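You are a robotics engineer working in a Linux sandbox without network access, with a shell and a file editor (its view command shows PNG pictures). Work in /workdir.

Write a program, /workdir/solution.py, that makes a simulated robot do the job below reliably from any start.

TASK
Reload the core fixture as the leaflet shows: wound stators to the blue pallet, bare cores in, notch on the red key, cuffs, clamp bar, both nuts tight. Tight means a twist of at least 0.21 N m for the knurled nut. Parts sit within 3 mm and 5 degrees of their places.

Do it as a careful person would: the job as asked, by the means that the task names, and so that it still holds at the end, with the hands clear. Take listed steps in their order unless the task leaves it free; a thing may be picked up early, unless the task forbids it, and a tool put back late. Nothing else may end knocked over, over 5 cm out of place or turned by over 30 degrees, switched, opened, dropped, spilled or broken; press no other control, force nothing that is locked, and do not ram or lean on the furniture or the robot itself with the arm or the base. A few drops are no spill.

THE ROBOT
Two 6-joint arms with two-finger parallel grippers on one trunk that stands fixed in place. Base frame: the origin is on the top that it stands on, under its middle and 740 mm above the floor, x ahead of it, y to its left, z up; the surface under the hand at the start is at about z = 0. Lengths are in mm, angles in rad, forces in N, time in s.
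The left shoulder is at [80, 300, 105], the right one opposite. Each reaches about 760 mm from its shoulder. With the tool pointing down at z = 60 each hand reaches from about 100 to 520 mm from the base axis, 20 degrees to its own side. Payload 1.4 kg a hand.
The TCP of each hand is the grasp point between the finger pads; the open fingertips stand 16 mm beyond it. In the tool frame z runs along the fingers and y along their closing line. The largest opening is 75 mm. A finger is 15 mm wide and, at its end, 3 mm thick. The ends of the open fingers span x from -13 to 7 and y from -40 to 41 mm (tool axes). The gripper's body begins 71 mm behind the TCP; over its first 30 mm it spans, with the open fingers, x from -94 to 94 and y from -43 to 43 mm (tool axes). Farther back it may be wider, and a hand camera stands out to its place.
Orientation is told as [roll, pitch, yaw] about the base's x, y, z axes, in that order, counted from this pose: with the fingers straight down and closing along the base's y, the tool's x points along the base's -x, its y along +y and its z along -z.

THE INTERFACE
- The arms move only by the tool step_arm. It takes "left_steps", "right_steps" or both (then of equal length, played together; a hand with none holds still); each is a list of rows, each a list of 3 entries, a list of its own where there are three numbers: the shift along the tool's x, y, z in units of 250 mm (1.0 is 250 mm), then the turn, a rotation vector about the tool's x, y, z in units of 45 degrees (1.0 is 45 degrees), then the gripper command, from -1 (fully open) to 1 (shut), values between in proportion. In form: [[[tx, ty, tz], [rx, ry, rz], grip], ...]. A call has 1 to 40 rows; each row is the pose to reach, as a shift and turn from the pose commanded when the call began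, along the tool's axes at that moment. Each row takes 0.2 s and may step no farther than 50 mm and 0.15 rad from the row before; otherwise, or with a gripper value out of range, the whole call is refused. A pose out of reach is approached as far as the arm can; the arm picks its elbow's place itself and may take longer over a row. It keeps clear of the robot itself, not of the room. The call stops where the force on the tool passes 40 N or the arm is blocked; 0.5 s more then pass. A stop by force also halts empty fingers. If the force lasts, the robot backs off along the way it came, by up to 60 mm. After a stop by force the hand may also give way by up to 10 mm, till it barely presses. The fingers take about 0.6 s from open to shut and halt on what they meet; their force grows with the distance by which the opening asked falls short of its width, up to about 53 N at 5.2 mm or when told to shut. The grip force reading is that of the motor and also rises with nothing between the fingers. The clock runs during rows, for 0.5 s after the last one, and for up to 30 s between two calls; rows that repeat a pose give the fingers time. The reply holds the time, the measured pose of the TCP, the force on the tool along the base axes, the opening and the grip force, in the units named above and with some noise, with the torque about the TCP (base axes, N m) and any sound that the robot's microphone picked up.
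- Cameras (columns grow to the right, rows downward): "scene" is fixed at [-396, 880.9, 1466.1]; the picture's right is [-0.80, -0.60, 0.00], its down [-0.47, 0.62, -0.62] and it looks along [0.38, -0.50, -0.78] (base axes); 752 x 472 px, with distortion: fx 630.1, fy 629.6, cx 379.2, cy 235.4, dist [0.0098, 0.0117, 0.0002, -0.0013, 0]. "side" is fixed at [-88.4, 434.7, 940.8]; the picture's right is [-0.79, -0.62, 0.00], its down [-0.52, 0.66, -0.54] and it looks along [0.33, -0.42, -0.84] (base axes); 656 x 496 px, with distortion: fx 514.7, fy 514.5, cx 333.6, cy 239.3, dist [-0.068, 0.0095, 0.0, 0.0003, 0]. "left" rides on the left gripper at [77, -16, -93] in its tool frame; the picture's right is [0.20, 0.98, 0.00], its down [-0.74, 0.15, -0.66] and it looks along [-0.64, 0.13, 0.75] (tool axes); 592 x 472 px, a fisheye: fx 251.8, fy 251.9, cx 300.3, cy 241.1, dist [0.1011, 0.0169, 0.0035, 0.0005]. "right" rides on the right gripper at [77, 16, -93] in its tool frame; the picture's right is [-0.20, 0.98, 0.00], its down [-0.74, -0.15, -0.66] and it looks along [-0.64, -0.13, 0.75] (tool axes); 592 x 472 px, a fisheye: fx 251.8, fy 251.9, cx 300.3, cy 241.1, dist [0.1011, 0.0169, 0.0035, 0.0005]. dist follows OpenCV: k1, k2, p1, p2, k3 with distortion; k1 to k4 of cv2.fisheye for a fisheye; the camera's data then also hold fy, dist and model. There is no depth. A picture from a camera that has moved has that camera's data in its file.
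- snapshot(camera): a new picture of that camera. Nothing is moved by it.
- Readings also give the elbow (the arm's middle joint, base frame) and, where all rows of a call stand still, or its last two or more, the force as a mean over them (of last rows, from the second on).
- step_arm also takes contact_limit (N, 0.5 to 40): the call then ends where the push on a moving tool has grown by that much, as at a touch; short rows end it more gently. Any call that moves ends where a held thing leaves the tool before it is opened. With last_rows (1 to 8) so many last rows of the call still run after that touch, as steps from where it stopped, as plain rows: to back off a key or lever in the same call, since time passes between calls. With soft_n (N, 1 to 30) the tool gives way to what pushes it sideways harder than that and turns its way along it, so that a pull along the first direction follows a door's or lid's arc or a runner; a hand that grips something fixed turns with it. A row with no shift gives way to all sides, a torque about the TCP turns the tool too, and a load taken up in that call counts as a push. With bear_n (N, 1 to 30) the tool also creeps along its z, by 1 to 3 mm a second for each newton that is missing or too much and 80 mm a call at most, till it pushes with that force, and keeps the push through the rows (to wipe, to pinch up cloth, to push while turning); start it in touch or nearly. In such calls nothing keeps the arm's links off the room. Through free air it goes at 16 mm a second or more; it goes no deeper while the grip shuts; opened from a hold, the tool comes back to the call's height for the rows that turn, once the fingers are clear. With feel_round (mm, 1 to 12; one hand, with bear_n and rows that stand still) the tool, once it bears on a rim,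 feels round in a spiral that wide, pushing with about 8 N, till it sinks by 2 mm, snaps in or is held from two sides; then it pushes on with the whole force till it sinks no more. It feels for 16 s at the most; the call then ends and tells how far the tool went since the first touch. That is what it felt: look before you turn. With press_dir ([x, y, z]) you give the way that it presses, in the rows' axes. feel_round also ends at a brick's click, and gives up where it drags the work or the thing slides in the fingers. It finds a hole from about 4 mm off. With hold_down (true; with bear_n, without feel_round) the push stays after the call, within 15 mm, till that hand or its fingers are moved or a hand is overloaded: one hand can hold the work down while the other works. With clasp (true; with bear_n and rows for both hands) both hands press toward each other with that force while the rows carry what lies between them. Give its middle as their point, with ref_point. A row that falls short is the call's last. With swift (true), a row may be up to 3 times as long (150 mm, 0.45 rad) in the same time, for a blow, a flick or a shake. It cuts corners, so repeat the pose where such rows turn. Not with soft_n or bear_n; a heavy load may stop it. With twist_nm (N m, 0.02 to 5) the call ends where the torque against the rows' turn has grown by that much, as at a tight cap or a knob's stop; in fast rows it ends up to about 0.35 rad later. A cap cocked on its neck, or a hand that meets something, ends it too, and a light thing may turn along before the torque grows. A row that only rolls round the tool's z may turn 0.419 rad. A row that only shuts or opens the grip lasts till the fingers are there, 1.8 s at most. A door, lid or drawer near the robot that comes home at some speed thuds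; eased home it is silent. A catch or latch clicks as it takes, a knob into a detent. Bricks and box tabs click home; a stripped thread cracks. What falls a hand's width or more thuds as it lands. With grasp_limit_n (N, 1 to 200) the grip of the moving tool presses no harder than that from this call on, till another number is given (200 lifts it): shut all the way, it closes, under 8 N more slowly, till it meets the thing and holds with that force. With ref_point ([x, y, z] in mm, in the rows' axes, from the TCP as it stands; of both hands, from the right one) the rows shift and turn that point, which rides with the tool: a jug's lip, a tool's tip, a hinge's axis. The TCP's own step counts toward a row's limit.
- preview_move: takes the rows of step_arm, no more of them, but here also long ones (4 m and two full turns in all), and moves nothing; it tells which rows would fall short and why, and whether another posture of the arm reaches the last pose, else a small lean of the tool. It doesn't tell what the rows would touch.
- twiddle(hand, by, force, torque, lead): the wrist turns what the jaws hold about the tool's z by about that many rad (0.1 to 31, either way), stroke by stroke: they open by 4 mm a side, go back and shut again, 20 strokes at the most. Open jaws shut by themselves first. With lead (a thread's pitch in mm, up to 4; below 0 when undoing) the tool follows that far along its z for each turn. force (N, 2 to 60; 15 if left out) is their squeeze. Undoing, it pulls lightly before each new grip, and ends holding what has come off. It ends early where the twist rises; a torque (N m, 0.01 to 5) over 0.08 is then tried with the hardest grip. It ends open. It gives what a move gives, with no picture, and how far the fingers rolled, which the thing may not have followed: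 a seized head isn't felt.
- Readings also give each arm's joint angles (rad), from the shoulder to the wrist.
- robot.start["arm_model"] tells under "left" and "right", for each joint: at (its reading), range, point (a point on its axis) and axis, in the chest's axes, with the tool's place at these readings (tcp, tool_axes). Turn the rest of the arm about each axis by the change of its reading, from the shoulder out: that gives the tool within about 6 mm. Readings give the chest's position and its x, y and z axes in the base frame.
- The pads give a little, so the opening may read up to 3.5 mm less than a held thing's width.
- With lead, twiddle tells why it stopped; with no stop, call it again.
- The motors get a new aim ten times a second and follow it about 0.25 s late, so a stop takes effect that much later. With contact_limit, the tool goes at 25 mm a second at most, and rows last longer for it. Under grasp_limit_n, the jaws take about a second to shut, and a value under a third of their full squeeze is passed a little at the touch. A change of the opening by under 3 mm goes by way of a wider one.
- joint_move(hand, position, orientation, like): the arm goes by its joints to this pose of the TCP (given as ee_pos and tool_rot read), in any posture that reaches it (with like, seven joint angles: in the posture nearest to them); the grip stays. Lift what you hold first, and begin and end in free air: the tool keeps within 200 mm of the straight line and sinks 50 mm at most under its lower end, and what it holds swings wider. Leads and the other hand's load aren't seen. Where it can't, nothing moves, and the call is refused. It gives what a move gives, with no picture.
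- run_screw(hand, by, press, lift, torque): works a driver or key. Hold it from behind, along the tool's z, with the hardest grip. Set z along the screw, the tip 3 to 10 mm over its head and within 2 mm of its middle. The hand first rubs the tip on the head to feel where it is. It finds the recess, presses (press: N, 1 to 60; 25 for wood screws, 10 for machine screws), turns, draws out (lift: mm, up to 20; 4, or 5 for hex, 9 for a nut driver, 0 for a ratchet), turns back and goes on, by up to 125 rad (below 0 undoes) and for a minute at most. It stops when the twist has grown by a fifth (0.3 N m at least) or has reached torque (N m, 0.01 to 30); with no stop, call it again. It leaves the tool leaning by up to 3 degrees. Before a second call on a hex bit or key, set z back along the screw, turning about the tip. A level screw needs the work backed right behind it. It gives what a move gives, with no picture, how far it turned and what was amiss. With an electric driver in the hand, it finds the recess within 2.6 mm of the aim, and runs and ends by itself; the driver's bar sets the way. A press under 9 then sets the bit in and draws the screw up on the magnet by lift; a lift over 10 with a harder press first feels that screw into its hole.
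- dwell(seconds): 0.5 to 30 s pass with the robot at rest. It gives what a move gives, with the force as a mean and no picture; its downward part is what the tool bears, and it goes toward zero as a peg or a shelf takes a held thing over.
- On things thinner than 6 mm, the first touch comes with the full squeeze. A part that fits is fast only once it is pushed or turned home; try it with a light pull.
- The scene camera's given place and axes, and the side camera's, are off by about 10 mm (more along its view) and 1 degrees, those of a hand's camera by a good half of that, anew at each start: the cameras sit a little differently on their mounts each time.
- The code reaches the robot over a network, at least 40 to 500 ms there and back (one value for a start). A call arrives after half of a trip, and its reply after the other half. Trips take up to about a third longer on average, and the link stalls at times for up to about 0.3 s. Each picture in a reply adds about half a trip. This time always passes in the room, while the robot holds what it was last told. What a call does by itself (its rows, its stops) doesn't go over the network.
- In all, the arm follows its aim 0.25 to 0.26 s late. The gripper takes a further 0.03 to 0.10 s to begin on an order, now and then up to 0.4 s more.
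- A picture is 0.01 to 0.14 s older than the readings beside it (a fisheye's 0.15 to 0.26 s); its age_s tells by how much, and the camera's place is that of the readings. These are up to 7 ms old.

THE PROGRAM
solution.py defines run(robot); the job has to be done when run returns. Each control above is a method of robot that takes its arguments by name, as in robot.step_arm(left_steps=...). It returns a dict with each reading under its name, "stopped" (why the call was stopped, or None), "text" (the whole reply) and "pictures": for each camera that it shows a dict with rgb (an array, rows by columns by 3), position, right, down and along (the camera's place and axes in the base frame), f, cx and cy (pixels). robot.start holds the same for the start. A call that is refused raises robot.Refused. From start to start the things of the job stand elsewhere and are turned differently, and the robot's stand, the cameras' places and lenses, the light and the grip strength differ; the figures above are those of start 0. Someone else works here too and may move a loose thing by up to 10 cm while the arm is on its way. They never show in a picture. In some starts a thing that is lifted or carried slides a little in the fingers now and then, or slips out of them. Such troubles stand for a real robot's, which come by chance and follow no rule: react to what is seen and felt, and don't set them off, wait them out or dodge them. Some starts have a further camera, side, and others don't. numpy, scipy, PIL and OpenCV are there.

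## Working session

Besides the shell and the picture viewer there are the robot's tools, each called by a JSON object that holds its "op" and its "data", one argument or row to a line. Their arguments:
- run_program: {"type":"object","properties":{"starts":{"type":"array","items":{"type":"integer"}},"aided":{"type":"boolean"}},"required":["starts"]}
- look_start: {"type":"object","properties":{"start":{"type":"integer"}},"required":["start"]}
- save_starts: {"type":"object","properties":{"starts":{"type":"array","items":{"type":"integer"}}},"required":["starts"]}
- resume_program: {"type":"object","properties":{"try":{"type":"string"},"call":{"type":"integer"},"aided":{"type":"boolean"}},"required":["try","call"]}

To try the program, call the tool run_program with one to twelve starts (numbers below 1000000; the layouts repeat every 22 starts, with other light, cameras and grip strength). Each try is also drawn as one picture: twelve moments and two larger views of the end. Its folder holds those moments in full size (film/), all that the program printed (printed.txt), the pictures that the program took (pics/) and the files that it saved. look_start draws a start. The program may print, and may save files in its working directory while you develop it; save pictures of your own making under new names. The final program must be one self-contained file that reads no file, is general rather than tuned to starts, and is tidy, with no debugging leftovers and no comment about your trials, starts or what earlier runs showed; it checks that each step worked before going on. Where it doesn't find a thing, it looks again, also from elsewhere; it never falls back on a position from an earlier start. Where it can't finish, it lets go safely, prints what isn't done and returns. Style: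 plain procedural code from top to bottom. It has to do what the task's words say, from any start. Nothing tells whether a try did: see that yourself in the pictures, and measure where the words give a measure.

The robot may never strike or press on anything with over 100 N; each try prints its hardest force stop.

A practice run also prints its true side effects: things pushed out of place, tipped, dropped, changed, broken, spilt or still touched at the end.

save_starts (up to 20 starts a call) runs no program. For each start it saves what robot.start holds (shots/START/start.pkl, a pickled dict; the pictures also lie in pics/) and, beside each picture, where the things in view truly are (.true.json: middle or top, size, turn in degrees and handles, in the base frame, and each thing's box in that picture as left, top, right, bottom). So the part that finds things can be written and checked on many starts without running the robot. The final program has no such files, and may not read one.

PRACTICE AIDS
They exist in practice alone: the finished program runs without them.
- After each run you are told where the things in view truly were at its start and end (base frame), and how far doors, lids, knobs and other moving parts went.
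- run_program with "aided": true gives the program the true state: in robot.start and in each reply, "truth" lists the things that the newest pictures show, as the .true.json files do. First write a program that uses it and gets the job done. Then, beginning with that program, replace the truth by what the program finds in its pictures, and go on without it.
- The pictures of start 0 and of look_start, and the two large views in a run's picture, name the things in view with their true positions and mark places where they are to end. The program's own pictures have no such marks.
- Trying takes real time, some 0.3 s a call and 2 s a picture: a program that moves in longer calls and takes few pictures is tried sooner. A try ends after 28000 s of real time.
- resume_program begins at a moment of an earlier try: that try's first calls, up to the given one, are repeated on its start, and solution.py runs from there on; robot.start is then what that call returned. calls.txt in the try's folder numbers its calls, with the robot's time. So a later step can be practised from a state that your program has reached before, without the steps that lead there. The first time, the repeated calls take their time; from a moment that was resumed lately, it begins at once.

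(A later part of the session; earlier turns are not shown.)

View /workdir/w/a.png

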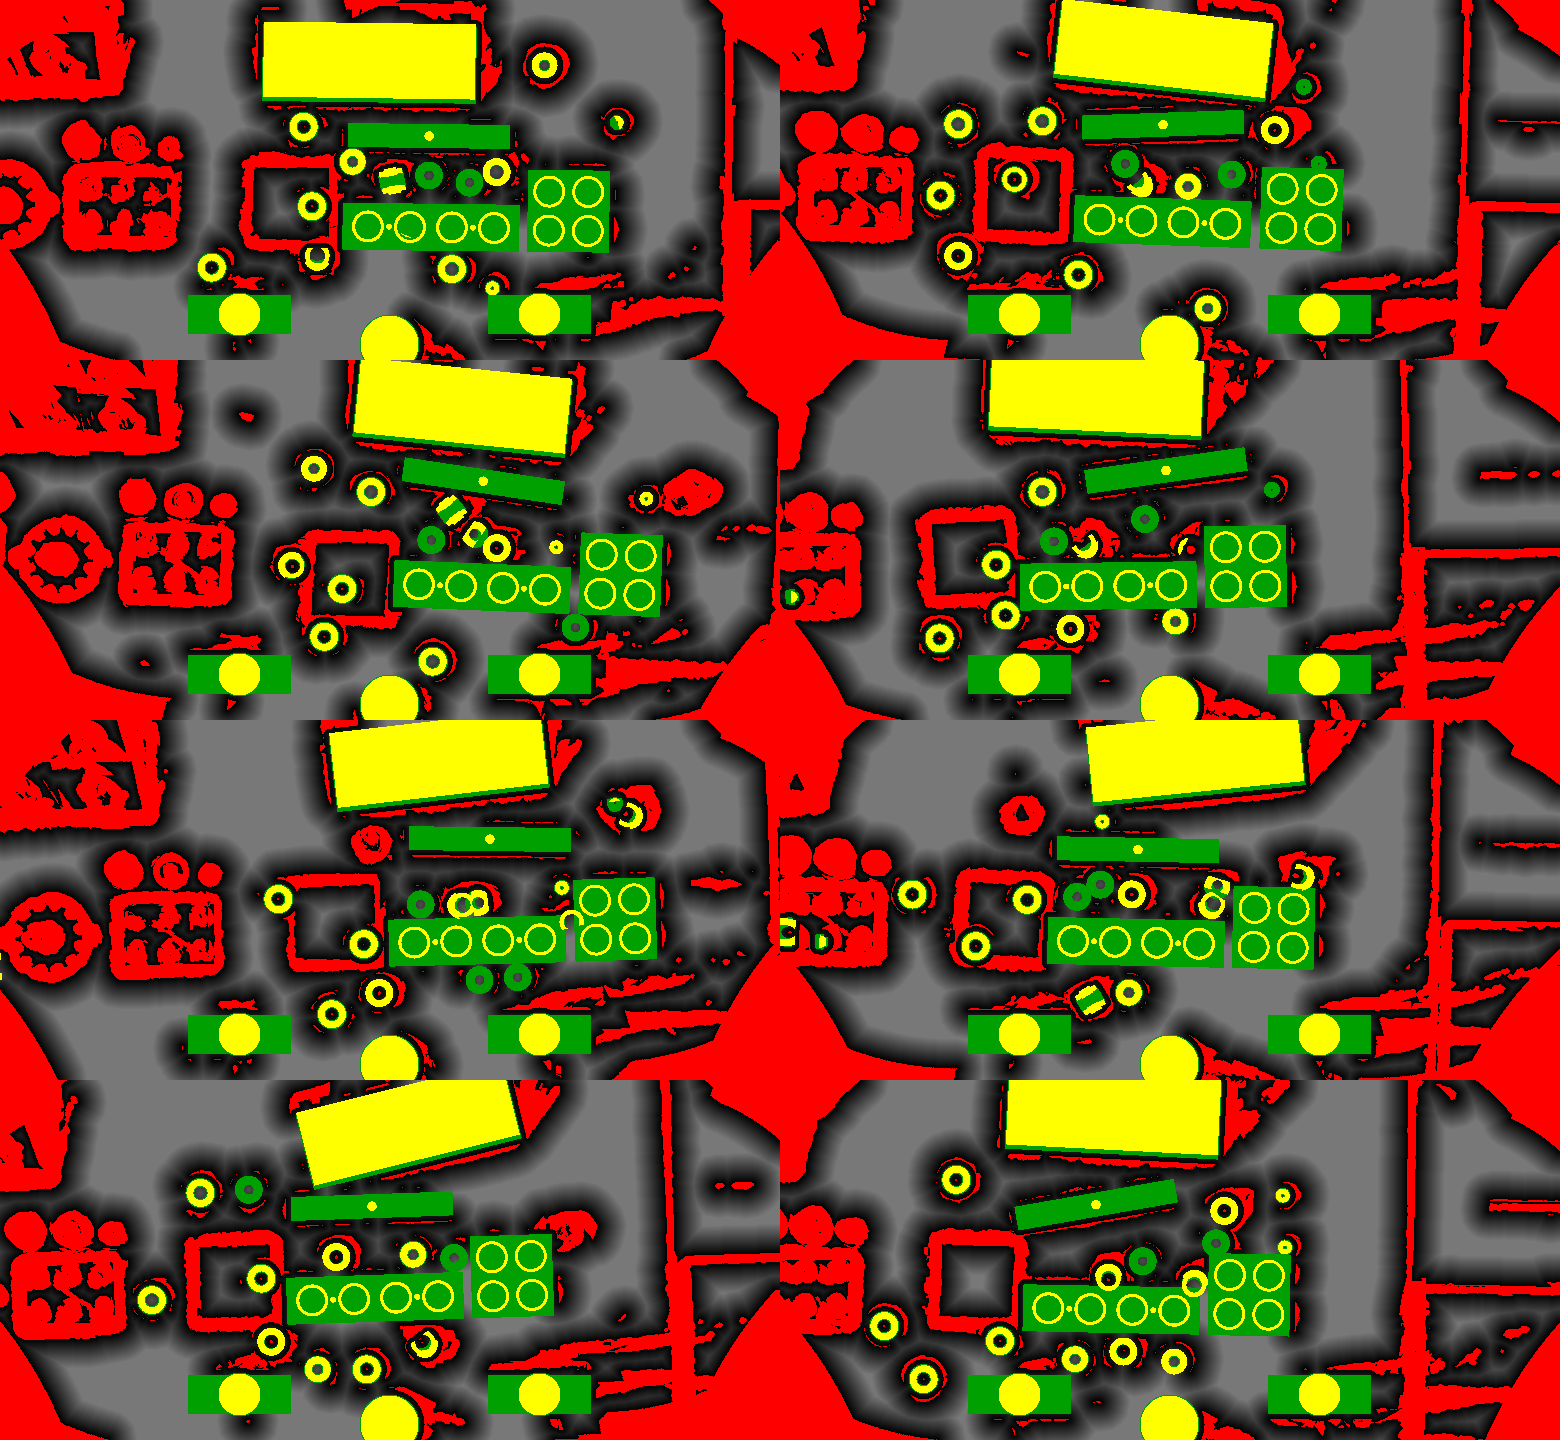

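```bash
cd /workdir; ls; ls src w runs | head -120; wc -l src/*.py; cat src/a_geom.py src/b_models.py
```

```text
pics
runs
shots
solution.py
src
start0
w
runs:
003_start0
004_start15
005_start0
005_start1
005_start12
006_start0
006_start2
006_start3
006_start4
007_start112
007_start115
007_start117
007_start118
007_start124
007_start125
007_start126
007_start129
008_start0
008_start22
009_start0
009_start22
010_start0
010_start22

src:
a_geom.py
b_models.py
c_vision.py
d_calib.py
e_parts.py

w:
005_start0.poses
005_start1.poses
005_start12.poses
__pycache__
a.png
b.png
ba.py
ba0.pkl
ba2.py
ba3.py
build.py
cal0.pkl
cal0.py
cal1.py
cam.py
dev.py
f0.py
f1.py
geo.py
k0.py
kin.py
mont.py
mot.py
scene0.png
scene1.png
scene2.png
scene3.png
side0.png
side1.png
side2.png
side3.png
sol.py
surv.py
t1.py
t2.py
t3.py
t4.py
t5.py
t6.py
t7.py
t8.py
t9.py
truth.py
vis.py
  130 src/a_geom.py
   89 src/b_models.py
  171 src/c_vision.py
  146 src/d_calib.py
  338 src/e_parts.py
  874 total
"""Reloads the core fixture: stators to the pallet, then cores, cuffs, clamp bar and nuts.

The hand cameras first calibrate the arms against the fixture and find the parts. Each part is
then looked at again, gripped, measured in the hand, steered over its place and checked there.
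Lengths are in mm and angles in rad. A pose is a pair (position, rotation matrix).
"""
import cv2
import numpy as np
from scipy.spatial.transform import Rotation

# ---------------------------------------------------------------- geometry and kinematics

HANDS = ("right", "left")
SIDE = {"right": -1.0, "left": 1.0}
UP = np.array([0.0, 0.0, 1.0])
TOOL_DOWN = np.diag([-1.0, 1.0, -1.0])
WRIST = np.array([-44.0, 0.0, -166.3])
JOINT_LOW = np.array([-2.58, -1.535, 0.035, -1.535, 0.035, -2.059])
JOINT_HIGH = np.array([3.019, 2.059, 3.054, 1.535, 3.106, 2.059])


def norm(v):
    return np.sqrt((v * v).sum(-1))


def unit(v):
    return v / (norm(v)[..., None] + 1e-9)


def cross(a, b):
    return a[..., [1, 2, 0]] * b[..., [2, 0, 1]] - a[..., [2, 0, 1]] * b[..., [1, 2, 0]]


def turn(axis, angle):
    """Rotation matrices about the axis numbered 0, 1 or 2."""
    i, j = (axis + 1) % 3, (axis + 2) % 3
    rot = np.zeros(np.shape(angle) + (3, 3))
    rot[..., axis, axis] = 1
    rot[..., i, i] = rot[..., j, j] = np.cos(angle)
    rot[..., j, i] = np.sin(angle)
    rot[..., i, j] = -np.sin(angle)
    return rot


def from_vector(vector):
    return Rotation.from_rotvec(vector).as_matrix()


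def to_vector(rot):
    return Rotation.from_matrix(rot).as_rotvec()


def compose(a, b):
    return a[0] + (a[1] @ b[0][..., None])[..., 0], a[1] @ b[1]


def invert(pose):
    rot = np.swapaxes(pose[1], -1, -2)
    return -(rot @ pose[0][..., None])[..., 0], rot


def carry(pose, points):
    """Points given in a pose's frame, in the frame that the pose is given in."""
    return pose[0][..., None, :] + points @ np.swapaxes(pose[1], -1, -2)


def nudge(pose, step):
    """A pose shifted by step[:3] and turned about its own origin by step[3:]."""
    return pose[0] + step[..., :3], from_vector(step[..., 3:]) @ pose[1]


def lever(arm):
    """Maps a small shift and turn of a body to that of its point at the end of the arm."""
    matrix = np.eye(6)
    matrix[:3, 3:] = cross(np.eye(3), arm).T
    return matrix


def tilt_of(pose):
    return np.arccos(np.clip(pose[1][..., 2, 2], -1, 1))


def heading_of(pose):
    return np.arctan2(pose[1][..., 1, 0], pose[1][..., 0, 0])


def forward(hand, q):
    """The tool's pose at these joint angles, and a point and the axis of each joint."""
    side = SIDE[hand]
    base = np.array([60.0, 300 * side, 105.0])
    swing = turn(2, -side * q[0])
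    upper = swing @ turn(1, q[1])
    fore = upper @ turn(1, q[2] - np.pi / 2)
    bend = fore @ turn(1, q[3] - np.pi / 2)
    lean = bend @ turn(0, side * (q[4] - np.pi / 2))
    rot = lean @ turn(2, side * q[5]) @ TOOL_DOWN
    shoulder = base + 20 * swing[:, 0]
    elbow = shoulder + 264 * upper[:, 2]
    knuckle = elbow + 245 * fore[:, 0] + 60 * fore[:, 2]
    wrist = knuckle - 74 * bend[:, 2]
    points = np.array([base, shoulder, elbow, knuckle, wrist, wrist])
    axes = np.array([-side * UP, *[swing[:, 1]] * 3, side * bend[:, 0], side * lean[:, 2]])
    return (wrist - rot @ WRIST, rot), points, axes


def inverse(hand, pose):
    """Joint angles for one or many tool poses; NaN where the arm is too short."""
    side = SIDE[hand]
    wrist = pose[0] + pose[1] @ WRIST - [60, 300 * side, 105]
    swing = np.arctan2(wrist[..., 1], wrist[..., 0])
    rot = turn(2, -swing) @ pose[1] @ TOOL_DOWN
    bend = np.arctan2(rot[..., 0, 2], rot[..., 2, 2])
    lean = -np.arcsin(np.clip(rot[..., 1, 2], -1, 1))
    roll = np.arctan2(rot[..., 1, 0], rot[..., 1, 1])
    out = norm(wrist[..., :2]) - 20 + 74 * np.sin(bend)
    up = wrist[..., 2] + 74 * np.cos(bend)
    upper, fore, span = 264.0, np.hypot(245, 60), np.hypot(out, up)
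    with np.errstate(invalid="ignore"):
        shoulder = np.arctan2(out, up) - np.arccos((upper**2 + span**2 - fore**2) / (2 * upper * span))
        elbow = np.arccos((span**2 - upper**2 - fore**2) / (2 * upper * fore)) + np.arctan2(60, 245)
    return np.stack([-side * swing, shoulder, elbow, bend + np.pi - shoulder - elbow,
                     np.pi / 2 + side * lean, side * roll], -1)


def joint_room(q):
    """How far the joints are from their limits and the elbow from being straight."""
    room = np.minimum(q - JOINT_LOW, JOINT_HIGH - q).min(-1)
    return np.nan_to_num(np.minimum(room, q[..., 2] - 0.45), nan=-1.0)


# ---------------------------------------------------------------- shapes

def circle(radius, z, x=0.0, y=0.0, spacing=3.5):
    """Points on a level circle, each with its tangent."""
    angle = np.linspace(0, 2 * np.pi, max(12, 2 * int(np.pi * radius / spacing)), endpoint=False)
    cos, sin, zero = np.cos(angle), np.sin(angle), 0 * angle
    return np.stack([x + radius * cos, y + radius * sin, z + zero, -sin, cos, zero], 1)


def path(corners, spacing=6.0):
    """Points along a chain of straight lines, each with its tangent."""
    rows = []
    for a, b in zip(np.array(corners[:-1], float), np.array(corners[1:], float)):
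        count = max(2, int(norm(b - a) / spacing))
        rows += [[*(a + (b - a) * (k + 0.5) / count), *unit(b - a)] for k in range(count)]
    return np.array(rows)


def rectangle(half_x, half_y, z, spacing=6.0):
    return path([(half_x * i, half_y * j, z) for i, j in ((1, 1), (-1, 1), (-1, -1), (1, -1), (1, 1))], spacing)


def tube(outer, low, high, inner=0.0, x=0.0, y=0.0):
    """A solid as its middle, its half sizes and its outer and inner radius."""
    return [x, y, (low + high) / 2, 0, 0, (high - low) / 2, outer, inner]


def box(half_x, half_y, low, high, x=0.0, y=0.0):
    return [x, y, (low + high) / 2, half_x, half_y, (high - low) / 2, 0, 0]


NESTS = np.array([[0.0, y, 0.0] for y in (-126, -42, 42, 126)])
STUDS = np.array([[0.0, y, 0.0] for y in (-84, 84)])
POCKETS = np.array([[x, y, 0.0] for x in (39, -39) for y in (-39, 39)])

SHAPES = {
    "fixture": dict(
        edges=np.vstack([circle(r, z, y=y) for _, y, _ in NESTS for r, z in ((35.75, 37.6), (25.6, 10), (25.6, 28.9))]
                        + [rectangle(45, 174.7, 10)]),
        probes=np.vstack([circle(35.75, 37.6, y=y, spacing=16) for _, y, _ in NESTS] + [rectangle(45, 174.7, 10, 45)]),
        solids=[box(45, 175, 0, 10)]
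        + [tube(*size, y=y) for _, y, _ in NESTS for size in ((32, 10, 30, 25.6), (35.75, 30, 38, 28.5))]
        + [tube(*size, y=y) for _, y, _ in STUDS for size in ((6, 10, 60), (4, 60, 82))]),
    "pallet": dict(
        edges=np.vstack([circle(r, z, x, y, 5) for x, y, _ in POCKETS for r, z in ((31.85, 27.4), (26.3, 19.6), (25.8, 7.7))]
                        + [rectangle(80.1, 80.1, 5.8)]),
        probes=np.vstack([circle(31.85, 27.4, x, y, 16) for x, y, _ in POCKETS] + [rectangle(80.1, 80.1, 5.8, 16)]),
        solids=[box(80, 80, 0, 8)]
        + [tube(*size, x, y) for x, y, _ in POCKETS for size in ((32, 8, 20, 26), (32, 20, 28, 29))]),
    "leaflet": dict(
        probes=path([(0, 210, 200), (0, 210, 0), (0, -210, 0), (0, -210, 200)], 14),
        solids=[box(65, 212, 0, 300, x=63)]),
    "bar": dict(
        edges=np.vstack([circle(11.5, 8, y=y) for _, y, _ in NESTS] + [circle(4.5, 8, y=y) for _, y, _ in STUDS]
                        + [rectangle(22, 160, 8, 4), circle(9.5, 32)]),
        probes=np.vstack([circle(11.5, 8, y=y, spacing=9) for _, y, _ in NESTS] + [rectangle(22, 160, 8, 20)]),
        solids=[box(22, 160, 0, 8), tube(9.5, 8, 32)], colour="brass", level=8, rest=0),
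    "stator": dict(
        rings=[(28, 12.5), (28, -12.5)], walls=[(28, -12.5, 12.5)],
        solids=[tube(28, -12.5, 12.5, 14.2), tube(24.5, 12.5, 23.5, 15.5), tube(24.5, -23.5, -12.5, 15.5)],
        painted=slice(1, 3), colour="copper", level=38, rest=24.5),
    "core": dict(
        rings=[(28, 12.5), (24, 12.5), (14.2, 12.5), (28, -12.5)], walls=[(28, -12.5, 12.5)],
        solids=[tube(28, -12.5, 12.5, 14.2)], painted=slice(0), colour=None, level=26, rest=12.5),
    "cuff": dict(
        rings=[(25.8, 8), (11.5, 7.5), (26, -1.5), (11.5, -8.5)], walls=[(26, -1.5, 8)],
        solids=[tube(26, -1.5, 8.5, 11.5), tube(13.8, -8.5, -1.5, 11.5)],
        painted=slice(1), colour="cream", level=16, rest=8.5),
    "nut": dict(
        rings=[(13.7, 8.7), (4.3, 9), (14, -2)], walls=[(14, -2, 8.5)],
        solids=[tube(14, -2, 9, 4), tube(8, -9, -2, 4)], painted=slice(2), colour="brass", level=16, rest=9),
}

# The camera pole between the arms, and each arm's foot with its plate.
ROBOT_SOLIDS = [tube(58, 0, 75), tube(36, 75, 130), tube(22, 130, 900)] + [
    solid for y in (-300, 300) for solid in (tube(42, 0, 150, x=60, y=y), box(37, 101, 0, 6, 60, y))]

# A finger as (x, distance out from its pad, z) in the tool frame: its tip part, then its root part.
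FINGER_PARTS = (np.array([(8, 0, 16), (8, 2, 16), (-3, 0, 16), (-3, 2, 16), (8, 0, -13), (8, 7, -13), (-31, 0, -13),
                          (-31, 4, -13)], float),
                np.array([(8, 0, -13), (8, 7, -13), (-31, 0, -13), (-31, 4, -13), (8, 0, -62), (8, 24, -52),
                          (8, 24, -62), (-70, 0, -52), (-70, 20, -56)], float))
# The edges by which the camera's place on the gripper is found, for the finger on its side and the other.
FINGER_EDGES = ([[(7.6, 2.1, 14.9), (7.9, 6.9, -13.2), (8, 22.9, -52.4)], [(7, 0.3, 15.7), (7, 2, 15.7)],
                 [(-18, 0, 0.9), (-36.9, 1.3, -20.1), (-55.9, 2.8, -39.8)]],
                [[(8.3, 1, 14.7), (8.4, 5.8, -13), (8.4, 19.4, -46.1)], [(7.4, 21.8, -48.1), (6.9, 22.5, -62.1)],
                 [(7, 0.3, 15.7), (7, 2, 15.7)], [(-18, 0, 0.9), (-36.9, 1.3, -20.1), (-55.9, 2.8, -39.8)]])
```

```bash
cd /workdir; cat src/c_vision.py src/d_calib.py
```

```text
# ---------------------------------------------------------------- pictures

def nominal_mount(hand):
    along = unit(np.array([-0.6427, 0.1333 * SIDE[hand], 0.7544]))
    right = np.array([0.2032 * SIDE[hand], 0.9791, 0.0])
    right = unit(right - along * (along @ right))
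    return np.array([77.4, -16 * SIDE[hand], -94.0]), np.stack([right, cross(along, right), along], 1)


def project(view, local):
    """Fisheye pixels of points given in the camera's frame."""
    x, y, z = np.moveaxis(local.astype(np.float32), -1, 0)
    fx, fy, cx, cy, k1, k2, k3, k4 = view["lens"]
    radius = np.sqrt(x * x + y * y) + 1e-6
    angle = np.arctan2(radius, z)
    square = angle * angle
    scale = angle * (1 + square * (k1 + square * (k2 + square * (k3 + square * k4)))) / radius
    return np.stack([x * scale * fx + cx, y * scale * fy + cy], -1)


def pixels(view, points):
    return project(view, (points - view["pose"][0]) @ view["pose"][1])


def sample(image, where):
    flat = where.reshape(-1, 2).astype(np.float32)
    grid = np.vstack([flat, np.zeros((512 - len(flat) % 512, 2), np.float32)]).reshape(-1, 512, 2)
    values = cv2.remap(image, grid, None, cv2.INTER_LINEAR).reshape((-1,) + image.shape[2:])
    return values[:len(flat)].reshape(where.shape[:-1] + image.shape[2:]).astype(np.float32)


def make_view(picture):
    """Edge maps of a picture. An edge is a vector of its strength at twice the angle of its normal."""
    rgb = np.array(picture["rgb"])
    rows, cols = np.ogrid[:rgb.shape[0], :rgb.shape[1]]
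    lit = (np.hypot(cols - picture["cx"], rows - picture["cy"]) < 298).astype(np.uint8)
    lit[:2] = lit[-2:] = lit[:, :2] = lit[:, -2:] = 0
    smooth = cv2.GaussianBlur(rgb.astype(np.float32), (0, 0), 0.7) * np.float32(110 / np.percentile(rgb, 70))
    gx, gy = (cv2.Sobel(smooth, cv2.CV_32F, *order, scale=1 / 8) for order in ((1, 0), (0, 1)))
    size = np.sqrt((gx * gx + gy * gy).mean(2))[..., None] + 1e-3
    edge = np.dstack([(gx * gx - gy * gy).mean(2), 2 * (gx * gy).mean(2)]) / size
    return dict(rgb=rgb, lit=lit, clear=lit, edge=(edge * 64).astype(np.int16),
                flow=(cv2.GaussianBlur(edge / (size + 4), (0, 0), 2.0) * 1000).astype(np.int16),
                lens=[float(v) for v in (picture["f"], picture["fy"], picture["cx"], picture["cy"], *picture["dist"])])


def ramp(value, low, high):
    return np.clip((value - low) / (high - low), 0, 1)


def chroma(rgb):
    """Log ratios of red to green and of green to blue."""
    level = np.log(cv2.GaussianBlur(rgb.astype(np.float32), (0, 0), 0.8) + 8)
    return level[..., :2] - level[..., 1:]


def add_colours(view, bench):
    """Maps of how much each pixel looks like each material, judged against the bench's colour."""
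    red, yellow = np.moveaxis(chroma(view["rgb"]) - bench, -1, 0)
    level = cv2.blur(view["rgb"].max(2), (3, 3)).astype(np.float32)
    light = level / np.percentile(level[view["clear"] > 0], 60)
    maps = dict(
        blue=ramp(-yellow, 0.12, 0.25),
        copper=ramp(red, 0.1, 0.24) * ramp(yellow - 0.15 * red, -0.03, 0.03) * ramp(1.4 * red - yellow, -0.05, 0.1),
        brass=ramp(yellow, 0.24, 0.4) * ramp(0.65 * yellow - red, 0, 0.08) * ramp(red, -0.08, 0),
        cream=np.maximum(ramp(yellow - 0.5 * abs(red - 0.05), 0.05, 0.11) * ramp(-yellow, -0.36, -0.27)
                         * ramp(yellow - red, 0, 0.04) * ramp(light, 0.5, 0.8), 0.6 * ramp(level, 240, 252)),
        paper=ramp(red - 0.5 * abs(yellow - 0.02), 0.02, 0.05) * ramp(-red, -0.2, -0.14) * ramp(light, 0.6, 0.9),
        red=ramp(red - 2 * np.maximum(yellow, 0), 0.05, 0.45))
    view.update({name: (255 * values).astype(np.uint8) for name, values in maps.items()})


def finger_points(points, sign, width):
    return points * [1, sign, 1] + [0, sign * width / 2, 0]


def mask_gripper(view, mount):
    """Marks the pixels that the gripper itself covers as not clear."""
    hulls = [finger_points(part, sign, view["width"]) for part in FINGER_PARTS for sign in (1, -1)]
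    hulls.append(np.array([(x, y, z) for x, z in ((-94, -58), (8, -68), (8, -150)) for y in (-43, 43)], float))
    covered = np.zeros_like(view["lit"])
    for hull in hulls:
        dense = (hull[:, None, None] + (hull[None, :, None] - hull[:, None, None]) * np.linspace(0, 1, 5)[:, None])
        outline = project(view, carry(invert(mount), dense.reshape(-1, 3)))
        cv2.fillConvexPoly(covered, cv2.convexHull(outline.astype(np.int32)), 1)
    view["clear"] = view["lit"] & (1 - cv2.dilate(covered, np.ones((7, 7), np.uint8)))


def placed_edges(pose, edges):
    return carry(pose, edges[:, :3]), edges[:, 3:] @ np.swapaxes(pose[1], -1, -2)


def placed_solids(pose, solids):
    """Solids as rows of their middle, their sizes and their axes."""
    solids = np.array(solids, float)
    return np.hstack([carry(pose, solids[:, :3]), solids[:, 3:], np.tile(pose[1].ravel(), (len(solids), 1))])


def hidden(points, eye, solids, skin=0.5):
    """Which points lie behind one of the round solids, seen from the eye."""
    solids = solids[solids[:, 6] > 0]
    half, outer, inner, axis = solids[:, 5] - skin, solids[:, 6] - skin, solids[:, 7], solids[:, 10::3]
    start, ray = points[:, None] - solids[:, :3], (eye - points)[:, None]
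    start_z, ray_z = (start * axis).sum(-1), (ray * axis).sum(-1) + 1e-7
    low, high = np.clip(np.sort([(-half - start_z) / ray_z, (half - start_z) / ray_z], 0), 0, 1)
    a = (ray * ray).sum(-1) - ray_z**2 + 1e-9
    b = (start * ray).sum(-1) - start_z * ray_z
    c = (start * start).sum(-1) - start_z**2
    nearest, first, last = (c + t * (2 * b + a * t) for t in (np.clip(-b / a, low, high), low, high))
    return ((high > low) & (nearest < outer**2) & ((np.maximum(first, last) > (inner + skin)**2) | (inner == 0))).any(1)


def across(tangent):
    """What to multiply an edge vector with to get its strength along this tangent."""
    x, y = tangent[..., 0], tangent[..., 1]
    return np.stack([y * y - x * x, -2 * x * y], -1) / (x * x + y * y + 1e-12)[..., None]


def match_edges(view, points, tangents, centre, reach):
    """Looks for the edges within some pixels of where they should be.

    Gives the normal equations for a shift and a turn about the centre, and how many points are
    in sight and how many of them lie on an edge.
    """
    spots = pixels(view, points)
    seen = sample(view["clear"], spots) > 0
    if seen.sum() < 4:
        return np.zeros((6, 6)), np.zeros(6), 0, 0.0
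    points, tangents, spots = points[seen], tangents[seen], spots[seen]
    slope = (pixels(view, points[:, None] + 0.25 * np.eye(3)) - spots[:, None]) * 4
    along = (slope * tangents[..., None]).sum(1)
    normal = unit(along[:, ::-1] * [1, -1])
    steps = np.arange(-int(5 * reach) - 1, int(5 * reach) + 2) * 0.5
    edge = sample(view["edge"], spots[:, None] + steps[:, None] * normal[:, None]) / 64
    strength = np.maximum(2 * (edge * across(along)[:, None]).sum(-1) - norm(edge), 0)
    before, at, after = strength[:, :-2], strength[:, 1:-1], strength[:, 2:]
    merit = (at >= before) * (at > after) * at / (at + 5) * np.exp(-0.5 * (steps[1:-1] / reach)**2)
    best = np.arange(len(points)), merit.argmax(1)
    before, at, after = before[best], at[best], after[best]
    offset = steps[1:-1][best[1]] + 0.25 * (before - after) / np.minimum(before - 2 * at + after, -1e-6)
    trust = (merit[best] > 0) * at**2 / (at**2 + 9)
    offset = np.where(trust > 0, offset, 0)
    weight = trust / (1 + (2 * offset / reach)**2) / reach**2
    gain = (slope * normal[:, None]).sum(-1)
    rows = np.hstack([gain, cross(points - centre, gain)])
    return (rows.T * weight) @ rows, (rows.T * weight) @ offset, len(points), (trust * np.exp(-offset**2 / 2)).sum()


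def edge_merit(view, poses, probes):
    """For many poses: how well each probe lies along an edge of the picture."""
    points, tangents = placed_edges([part.astype(np.float32) for part in compose(invert(view["pose"]), poses)],
                                    probes.astype(np.float32))
    spots = project(view, points)
    merit = (sample(view["flow"], spots) * across(project(view, points + tangents) - spots)).sum(-1) / 1000
    return merit * sample(view["clear"], spots)


def evolve(merit, poses, spread, rounds, size=400):
    """The best pose found by varying the better ones less and less. The spread is a 6 x 6 factor."""
    random = np.random.default_rng(0)
    scores = np.concatenate([merit((poses[0][k:k + 2000], poses[1][k:k + 2000]))
                             for k in range(0, len(poses[0]), 2000)])
    for k in range(rounds):
        best = np.argsort(-scores)[:max(4, int(size / 8 * 0.7**k))]
        parents = np.resize(best, size)
        young = nudge((poses[0][parents], poses[1][parents]), random.normal(size=(size, 6)) @ spread.T * 0.75**k)
        poses = [np.concatenate([old[best], new]) for old, new in zip(poses, young)]
        scores = np.concatenate([scores[best], merit(young)])
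    return (poses[0][scores.argmax()], poses[1][scores.argmax()]), scores.max()


# ---------------------------------------------------------------- calibration

# One Gaussian belief holds, for each arm, the joints' offsets, their play, their passing errors
# and the camera's place on the gripper, and then where the fixture and the pallet stand.
ARM_INDEX = {"right": 0, "left": 24}
STAND_INDEX = {"fixture": 48, "pallet": 51}
PASSING_ERROR = 0.003
belief = {}


def reset_belief():
    arm_mean = np.r_[np.zeros(6), [-0.003] + [0] * 5, np.zeros(12)]
    arm_spread = np.r_[[0.035] * 6, [0.002] * 6, [PASSING_ERROR] * 6, [0.6] * 3, [0.002] * 3]
    belief["mean"] = np.r_[arm_mean, arm_mean, 245, -40, 0, 280, -330, 0]
    belief["cov"] = np.diag(np.r_[arm_spread, arm_spread, 25, 130, 0.07, 100, 200, 0.3]**2)
    belief["joints"] = {hand: np.zeros(6) for hand in HANDS}
    belief["stands"] = ["fixture"]


def stand_pose(name):
    x, y, yaw = belief["mean"][STAND_INDEX[name]:][:3]
    return np.array([x, y, 0.0]), turn(2, yaw)


def joint_error(hand, way):
    """True less read joint angles, given the way in which each joint moved last."""
    offset, play, passing = belief["mean"][ARM_INDEX[hand]:][:18].reshape(3, 6)
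    return offset + play * way + passing


def mount_pose(hand):
    return nudge(nominal_mount(hand), belief["mean"][ARM_INDEX[hand] + 18:][:6])


def aim_view(view):
    """Sets the view's tool and camera poses from its joint readings."""
    hand = view["hand"]
    view["tool"], view["points"], view["axes"] = forward(hand, view["joints"] + joint_error(hand, view["way"]))
    view["pose"] = compose(view["tool"], mount_pose(hand))


def camera_basis(view, centre):
    """How the camera shifts at the centre, and turns, for a change of each number of the belief."""
    joints = np.vstack([cross(view["axes"], centre - view["points"]).T, view["axes"].T])
    mount = lever(centre - view["pose"][0]) @ np.kron(np.eye(2), view["tool"][1])
    basis = np.zeros((6, len(belief["mean"])))
    basis[:, ARM_INDEX[view["hand"]]:][:, :24] = np.hstack([joints, joints * view["way"], joints, mount])
    return basis


def stand_basis(view, name):
    basis = -camera_basis(view, stand_pose(name)[0])
    basis[[0, 1, 5], STAND_INDEX[name] + np.arange(3)] = 1
    return basis


def fit_mount(hand, views):
    """Finds the camera's place on the gripper from the outline of the open fingers."""
    view = dict(views[0], pose=nominal_mount(hand))
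    for key in ("edge", "flow"):
        view[key] = np.mean([v[key] for v in views], 0, dtype=np.float32)
    chains = [finger_points(np.array(chain), sign, view["width"])
              for sign, finger in zip((-SIDE[hand], SIDE[hand]), FINGER_EDGES) for chain in finger]
    edges = np.vstack([path(chain, 2.0) for chain in chains])
    shifts = np.random.default_rng(0).normal(size=(4000, 3)) * 5
    (shift, _), _ = evolve(lambda poses: edge_merit(view, poses, edges[::2]).sum(1) - (poses[0]**2).sum(1) / 100,
                           (shifts, np.tile(np.eye(3), (len(shifts), 1, 1))), np.diag([1.5] * 3 + [0] * 3), 5)
    step, prior = np.r_[-shift, 0, 0, 0], np.diag(1 / np.array([6] * 3 + [0.008] * 3)**2)
    for reach in (3, 2, 2, 1.5, 1, 1, 1):
        view["pose"] = nudge(nominal_mount(hand), step)
        info, pull, seen, hits = match_edges(view, edges[:, :3], edges[:, 3:], view["pose"][0], reach)
        step -= np.linalg.solve(info + prior, pull + prior @ step)
    belief["mean"][ARM_INDEX[hand] + 18:][:6] = step
    return hits / max(seen, 1)


def search_fixture(view, count):
    """The fixture's pose in the camera's frame, searched as widely as the belief leaves it open."""
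    basis = stand_basis(view, "fixture")
    factor = np.linalg.cholesky(basis @ belief["cov"] @ basis.T + 1e-9 * np.eye(6))
    poses = nudge(stand_pose("fixture"), np.random.default_rng(0).normal(size=(count, 6)) @ factor.T * 1.2)
    pose, _ = evolve(lambda poses: edge_merit(view, poses, SHAPES["fixture"]["probes"]).sum(1), poses,
                     np.diag([3, 3, 5, 0.03, 0.03, 0.02]), 7)
    return compose(invert(view["pose"]), pose)


def localise(view, solids=np.zeros((0, 17)), search=0, keep=True):
    """Corrects the belief by the fixture and the pallet in a view. Gives how many edge points fit."""
    hand, first = view["hand"], ARM_INDEX[view["hand"]] + 12
    fade = np.ones(len(belief["mean"]))
    fade[first:first + 6] = 0.9 * np.exp(-norm(view["joints"] - belief["joints"][hand]))
    belief["joints"][hand] = view["joints"]
    belief["mean"] = start = belief["mean"] * fade
    belief["cov"] = belief["cov"] * np.outer(fade, fade) + np.diag(1 - fade**2) * PASSING_ERROR**2
    prior = np.linalg.inv(belief["cov"])
    aim_view(view)
    found = search_fixture(view, search) if search else None
    for reach in (0, 0, 0) * bool(search) + (3, 2, 1.5, 1, 1):
        info, pull, seen, hits = prior.copy(), prior @ (start - belief["mean"]), 0, 0
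        cover = np.vstack([solids] + [placed_solids(stand_pose(n), SHAPES[n]["solids"]) for n in belief["stands"]])
        for name in belief["stands"] if reach else ["fixture"]:
            pose, basis = stand_pose(name), stand_basis(view, name)
            if reach:
                points, tangents = placed_edges(pose, SHAPES[name]["edges"])
                shown = sample(view["clear"], pixels(view, points)) > 0
                shown[shown] = ~hidden(points[shown], view["pose"][0], cover)
                weight, push, count, good = match_edges(view, points[shown], tangents[shown], pose[0], reach)
                seen, hits = seen + count, hits + good
            else:
                goal = compose(view["pose"], found)
                weight = np.diag([1, 1, 0.3, 1e3, 1e4, 1e4])
                push = weight @ np.r_[goal[0] - pose[0], to_vector(goal[1] @ pose[1].T)]
            info, pull = info + basis.T @ weight @ basis, pull + basis.T @ push
        belief["mean"] = belief["mean"] + np.linalg.solve(info, pull)
        aim_view(view)
    change = belief["mean"] - start
    view["fit"] = (seen, hits, change @ prior @ change)
    good = hits > max(25, 0.35 * seen) and change @ prior @ change < 60
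    if good and keep:
        belief["cov"] = np.linalg.inv(info)
    else:
        belief["mean"] = start
        aim_view(view)
    return hits * good


def calibrate(views):
    """Calibrates both arms from the survey's views, the one that shows the fixture best first."""
    reset_belief()
    for hand in HANDS:
        own = [view for view in views if view["hand"] == hand]
        if fit_mount(hand, [view for view in own if view["width"] > 70]) < 0.6:
            return False
        for view in own:
            mask_gripper(view, mount_pose(hand))
            aim_view(view)
    for hand in HANDS:
        facing = [view for view in views if view["hand"] == hand and abs(view["tool"][0][1]) < 190]
        hits = [localise(view, search=12000, keep=False) for view in facing]
        if max(hits) < 200 or not localise(facing[np.argmax(hits)], search=12000):
            return False
        for k in np.argsort(hits)[-2::-1]:
            localise(facing[k], search=1500)
    return True
```

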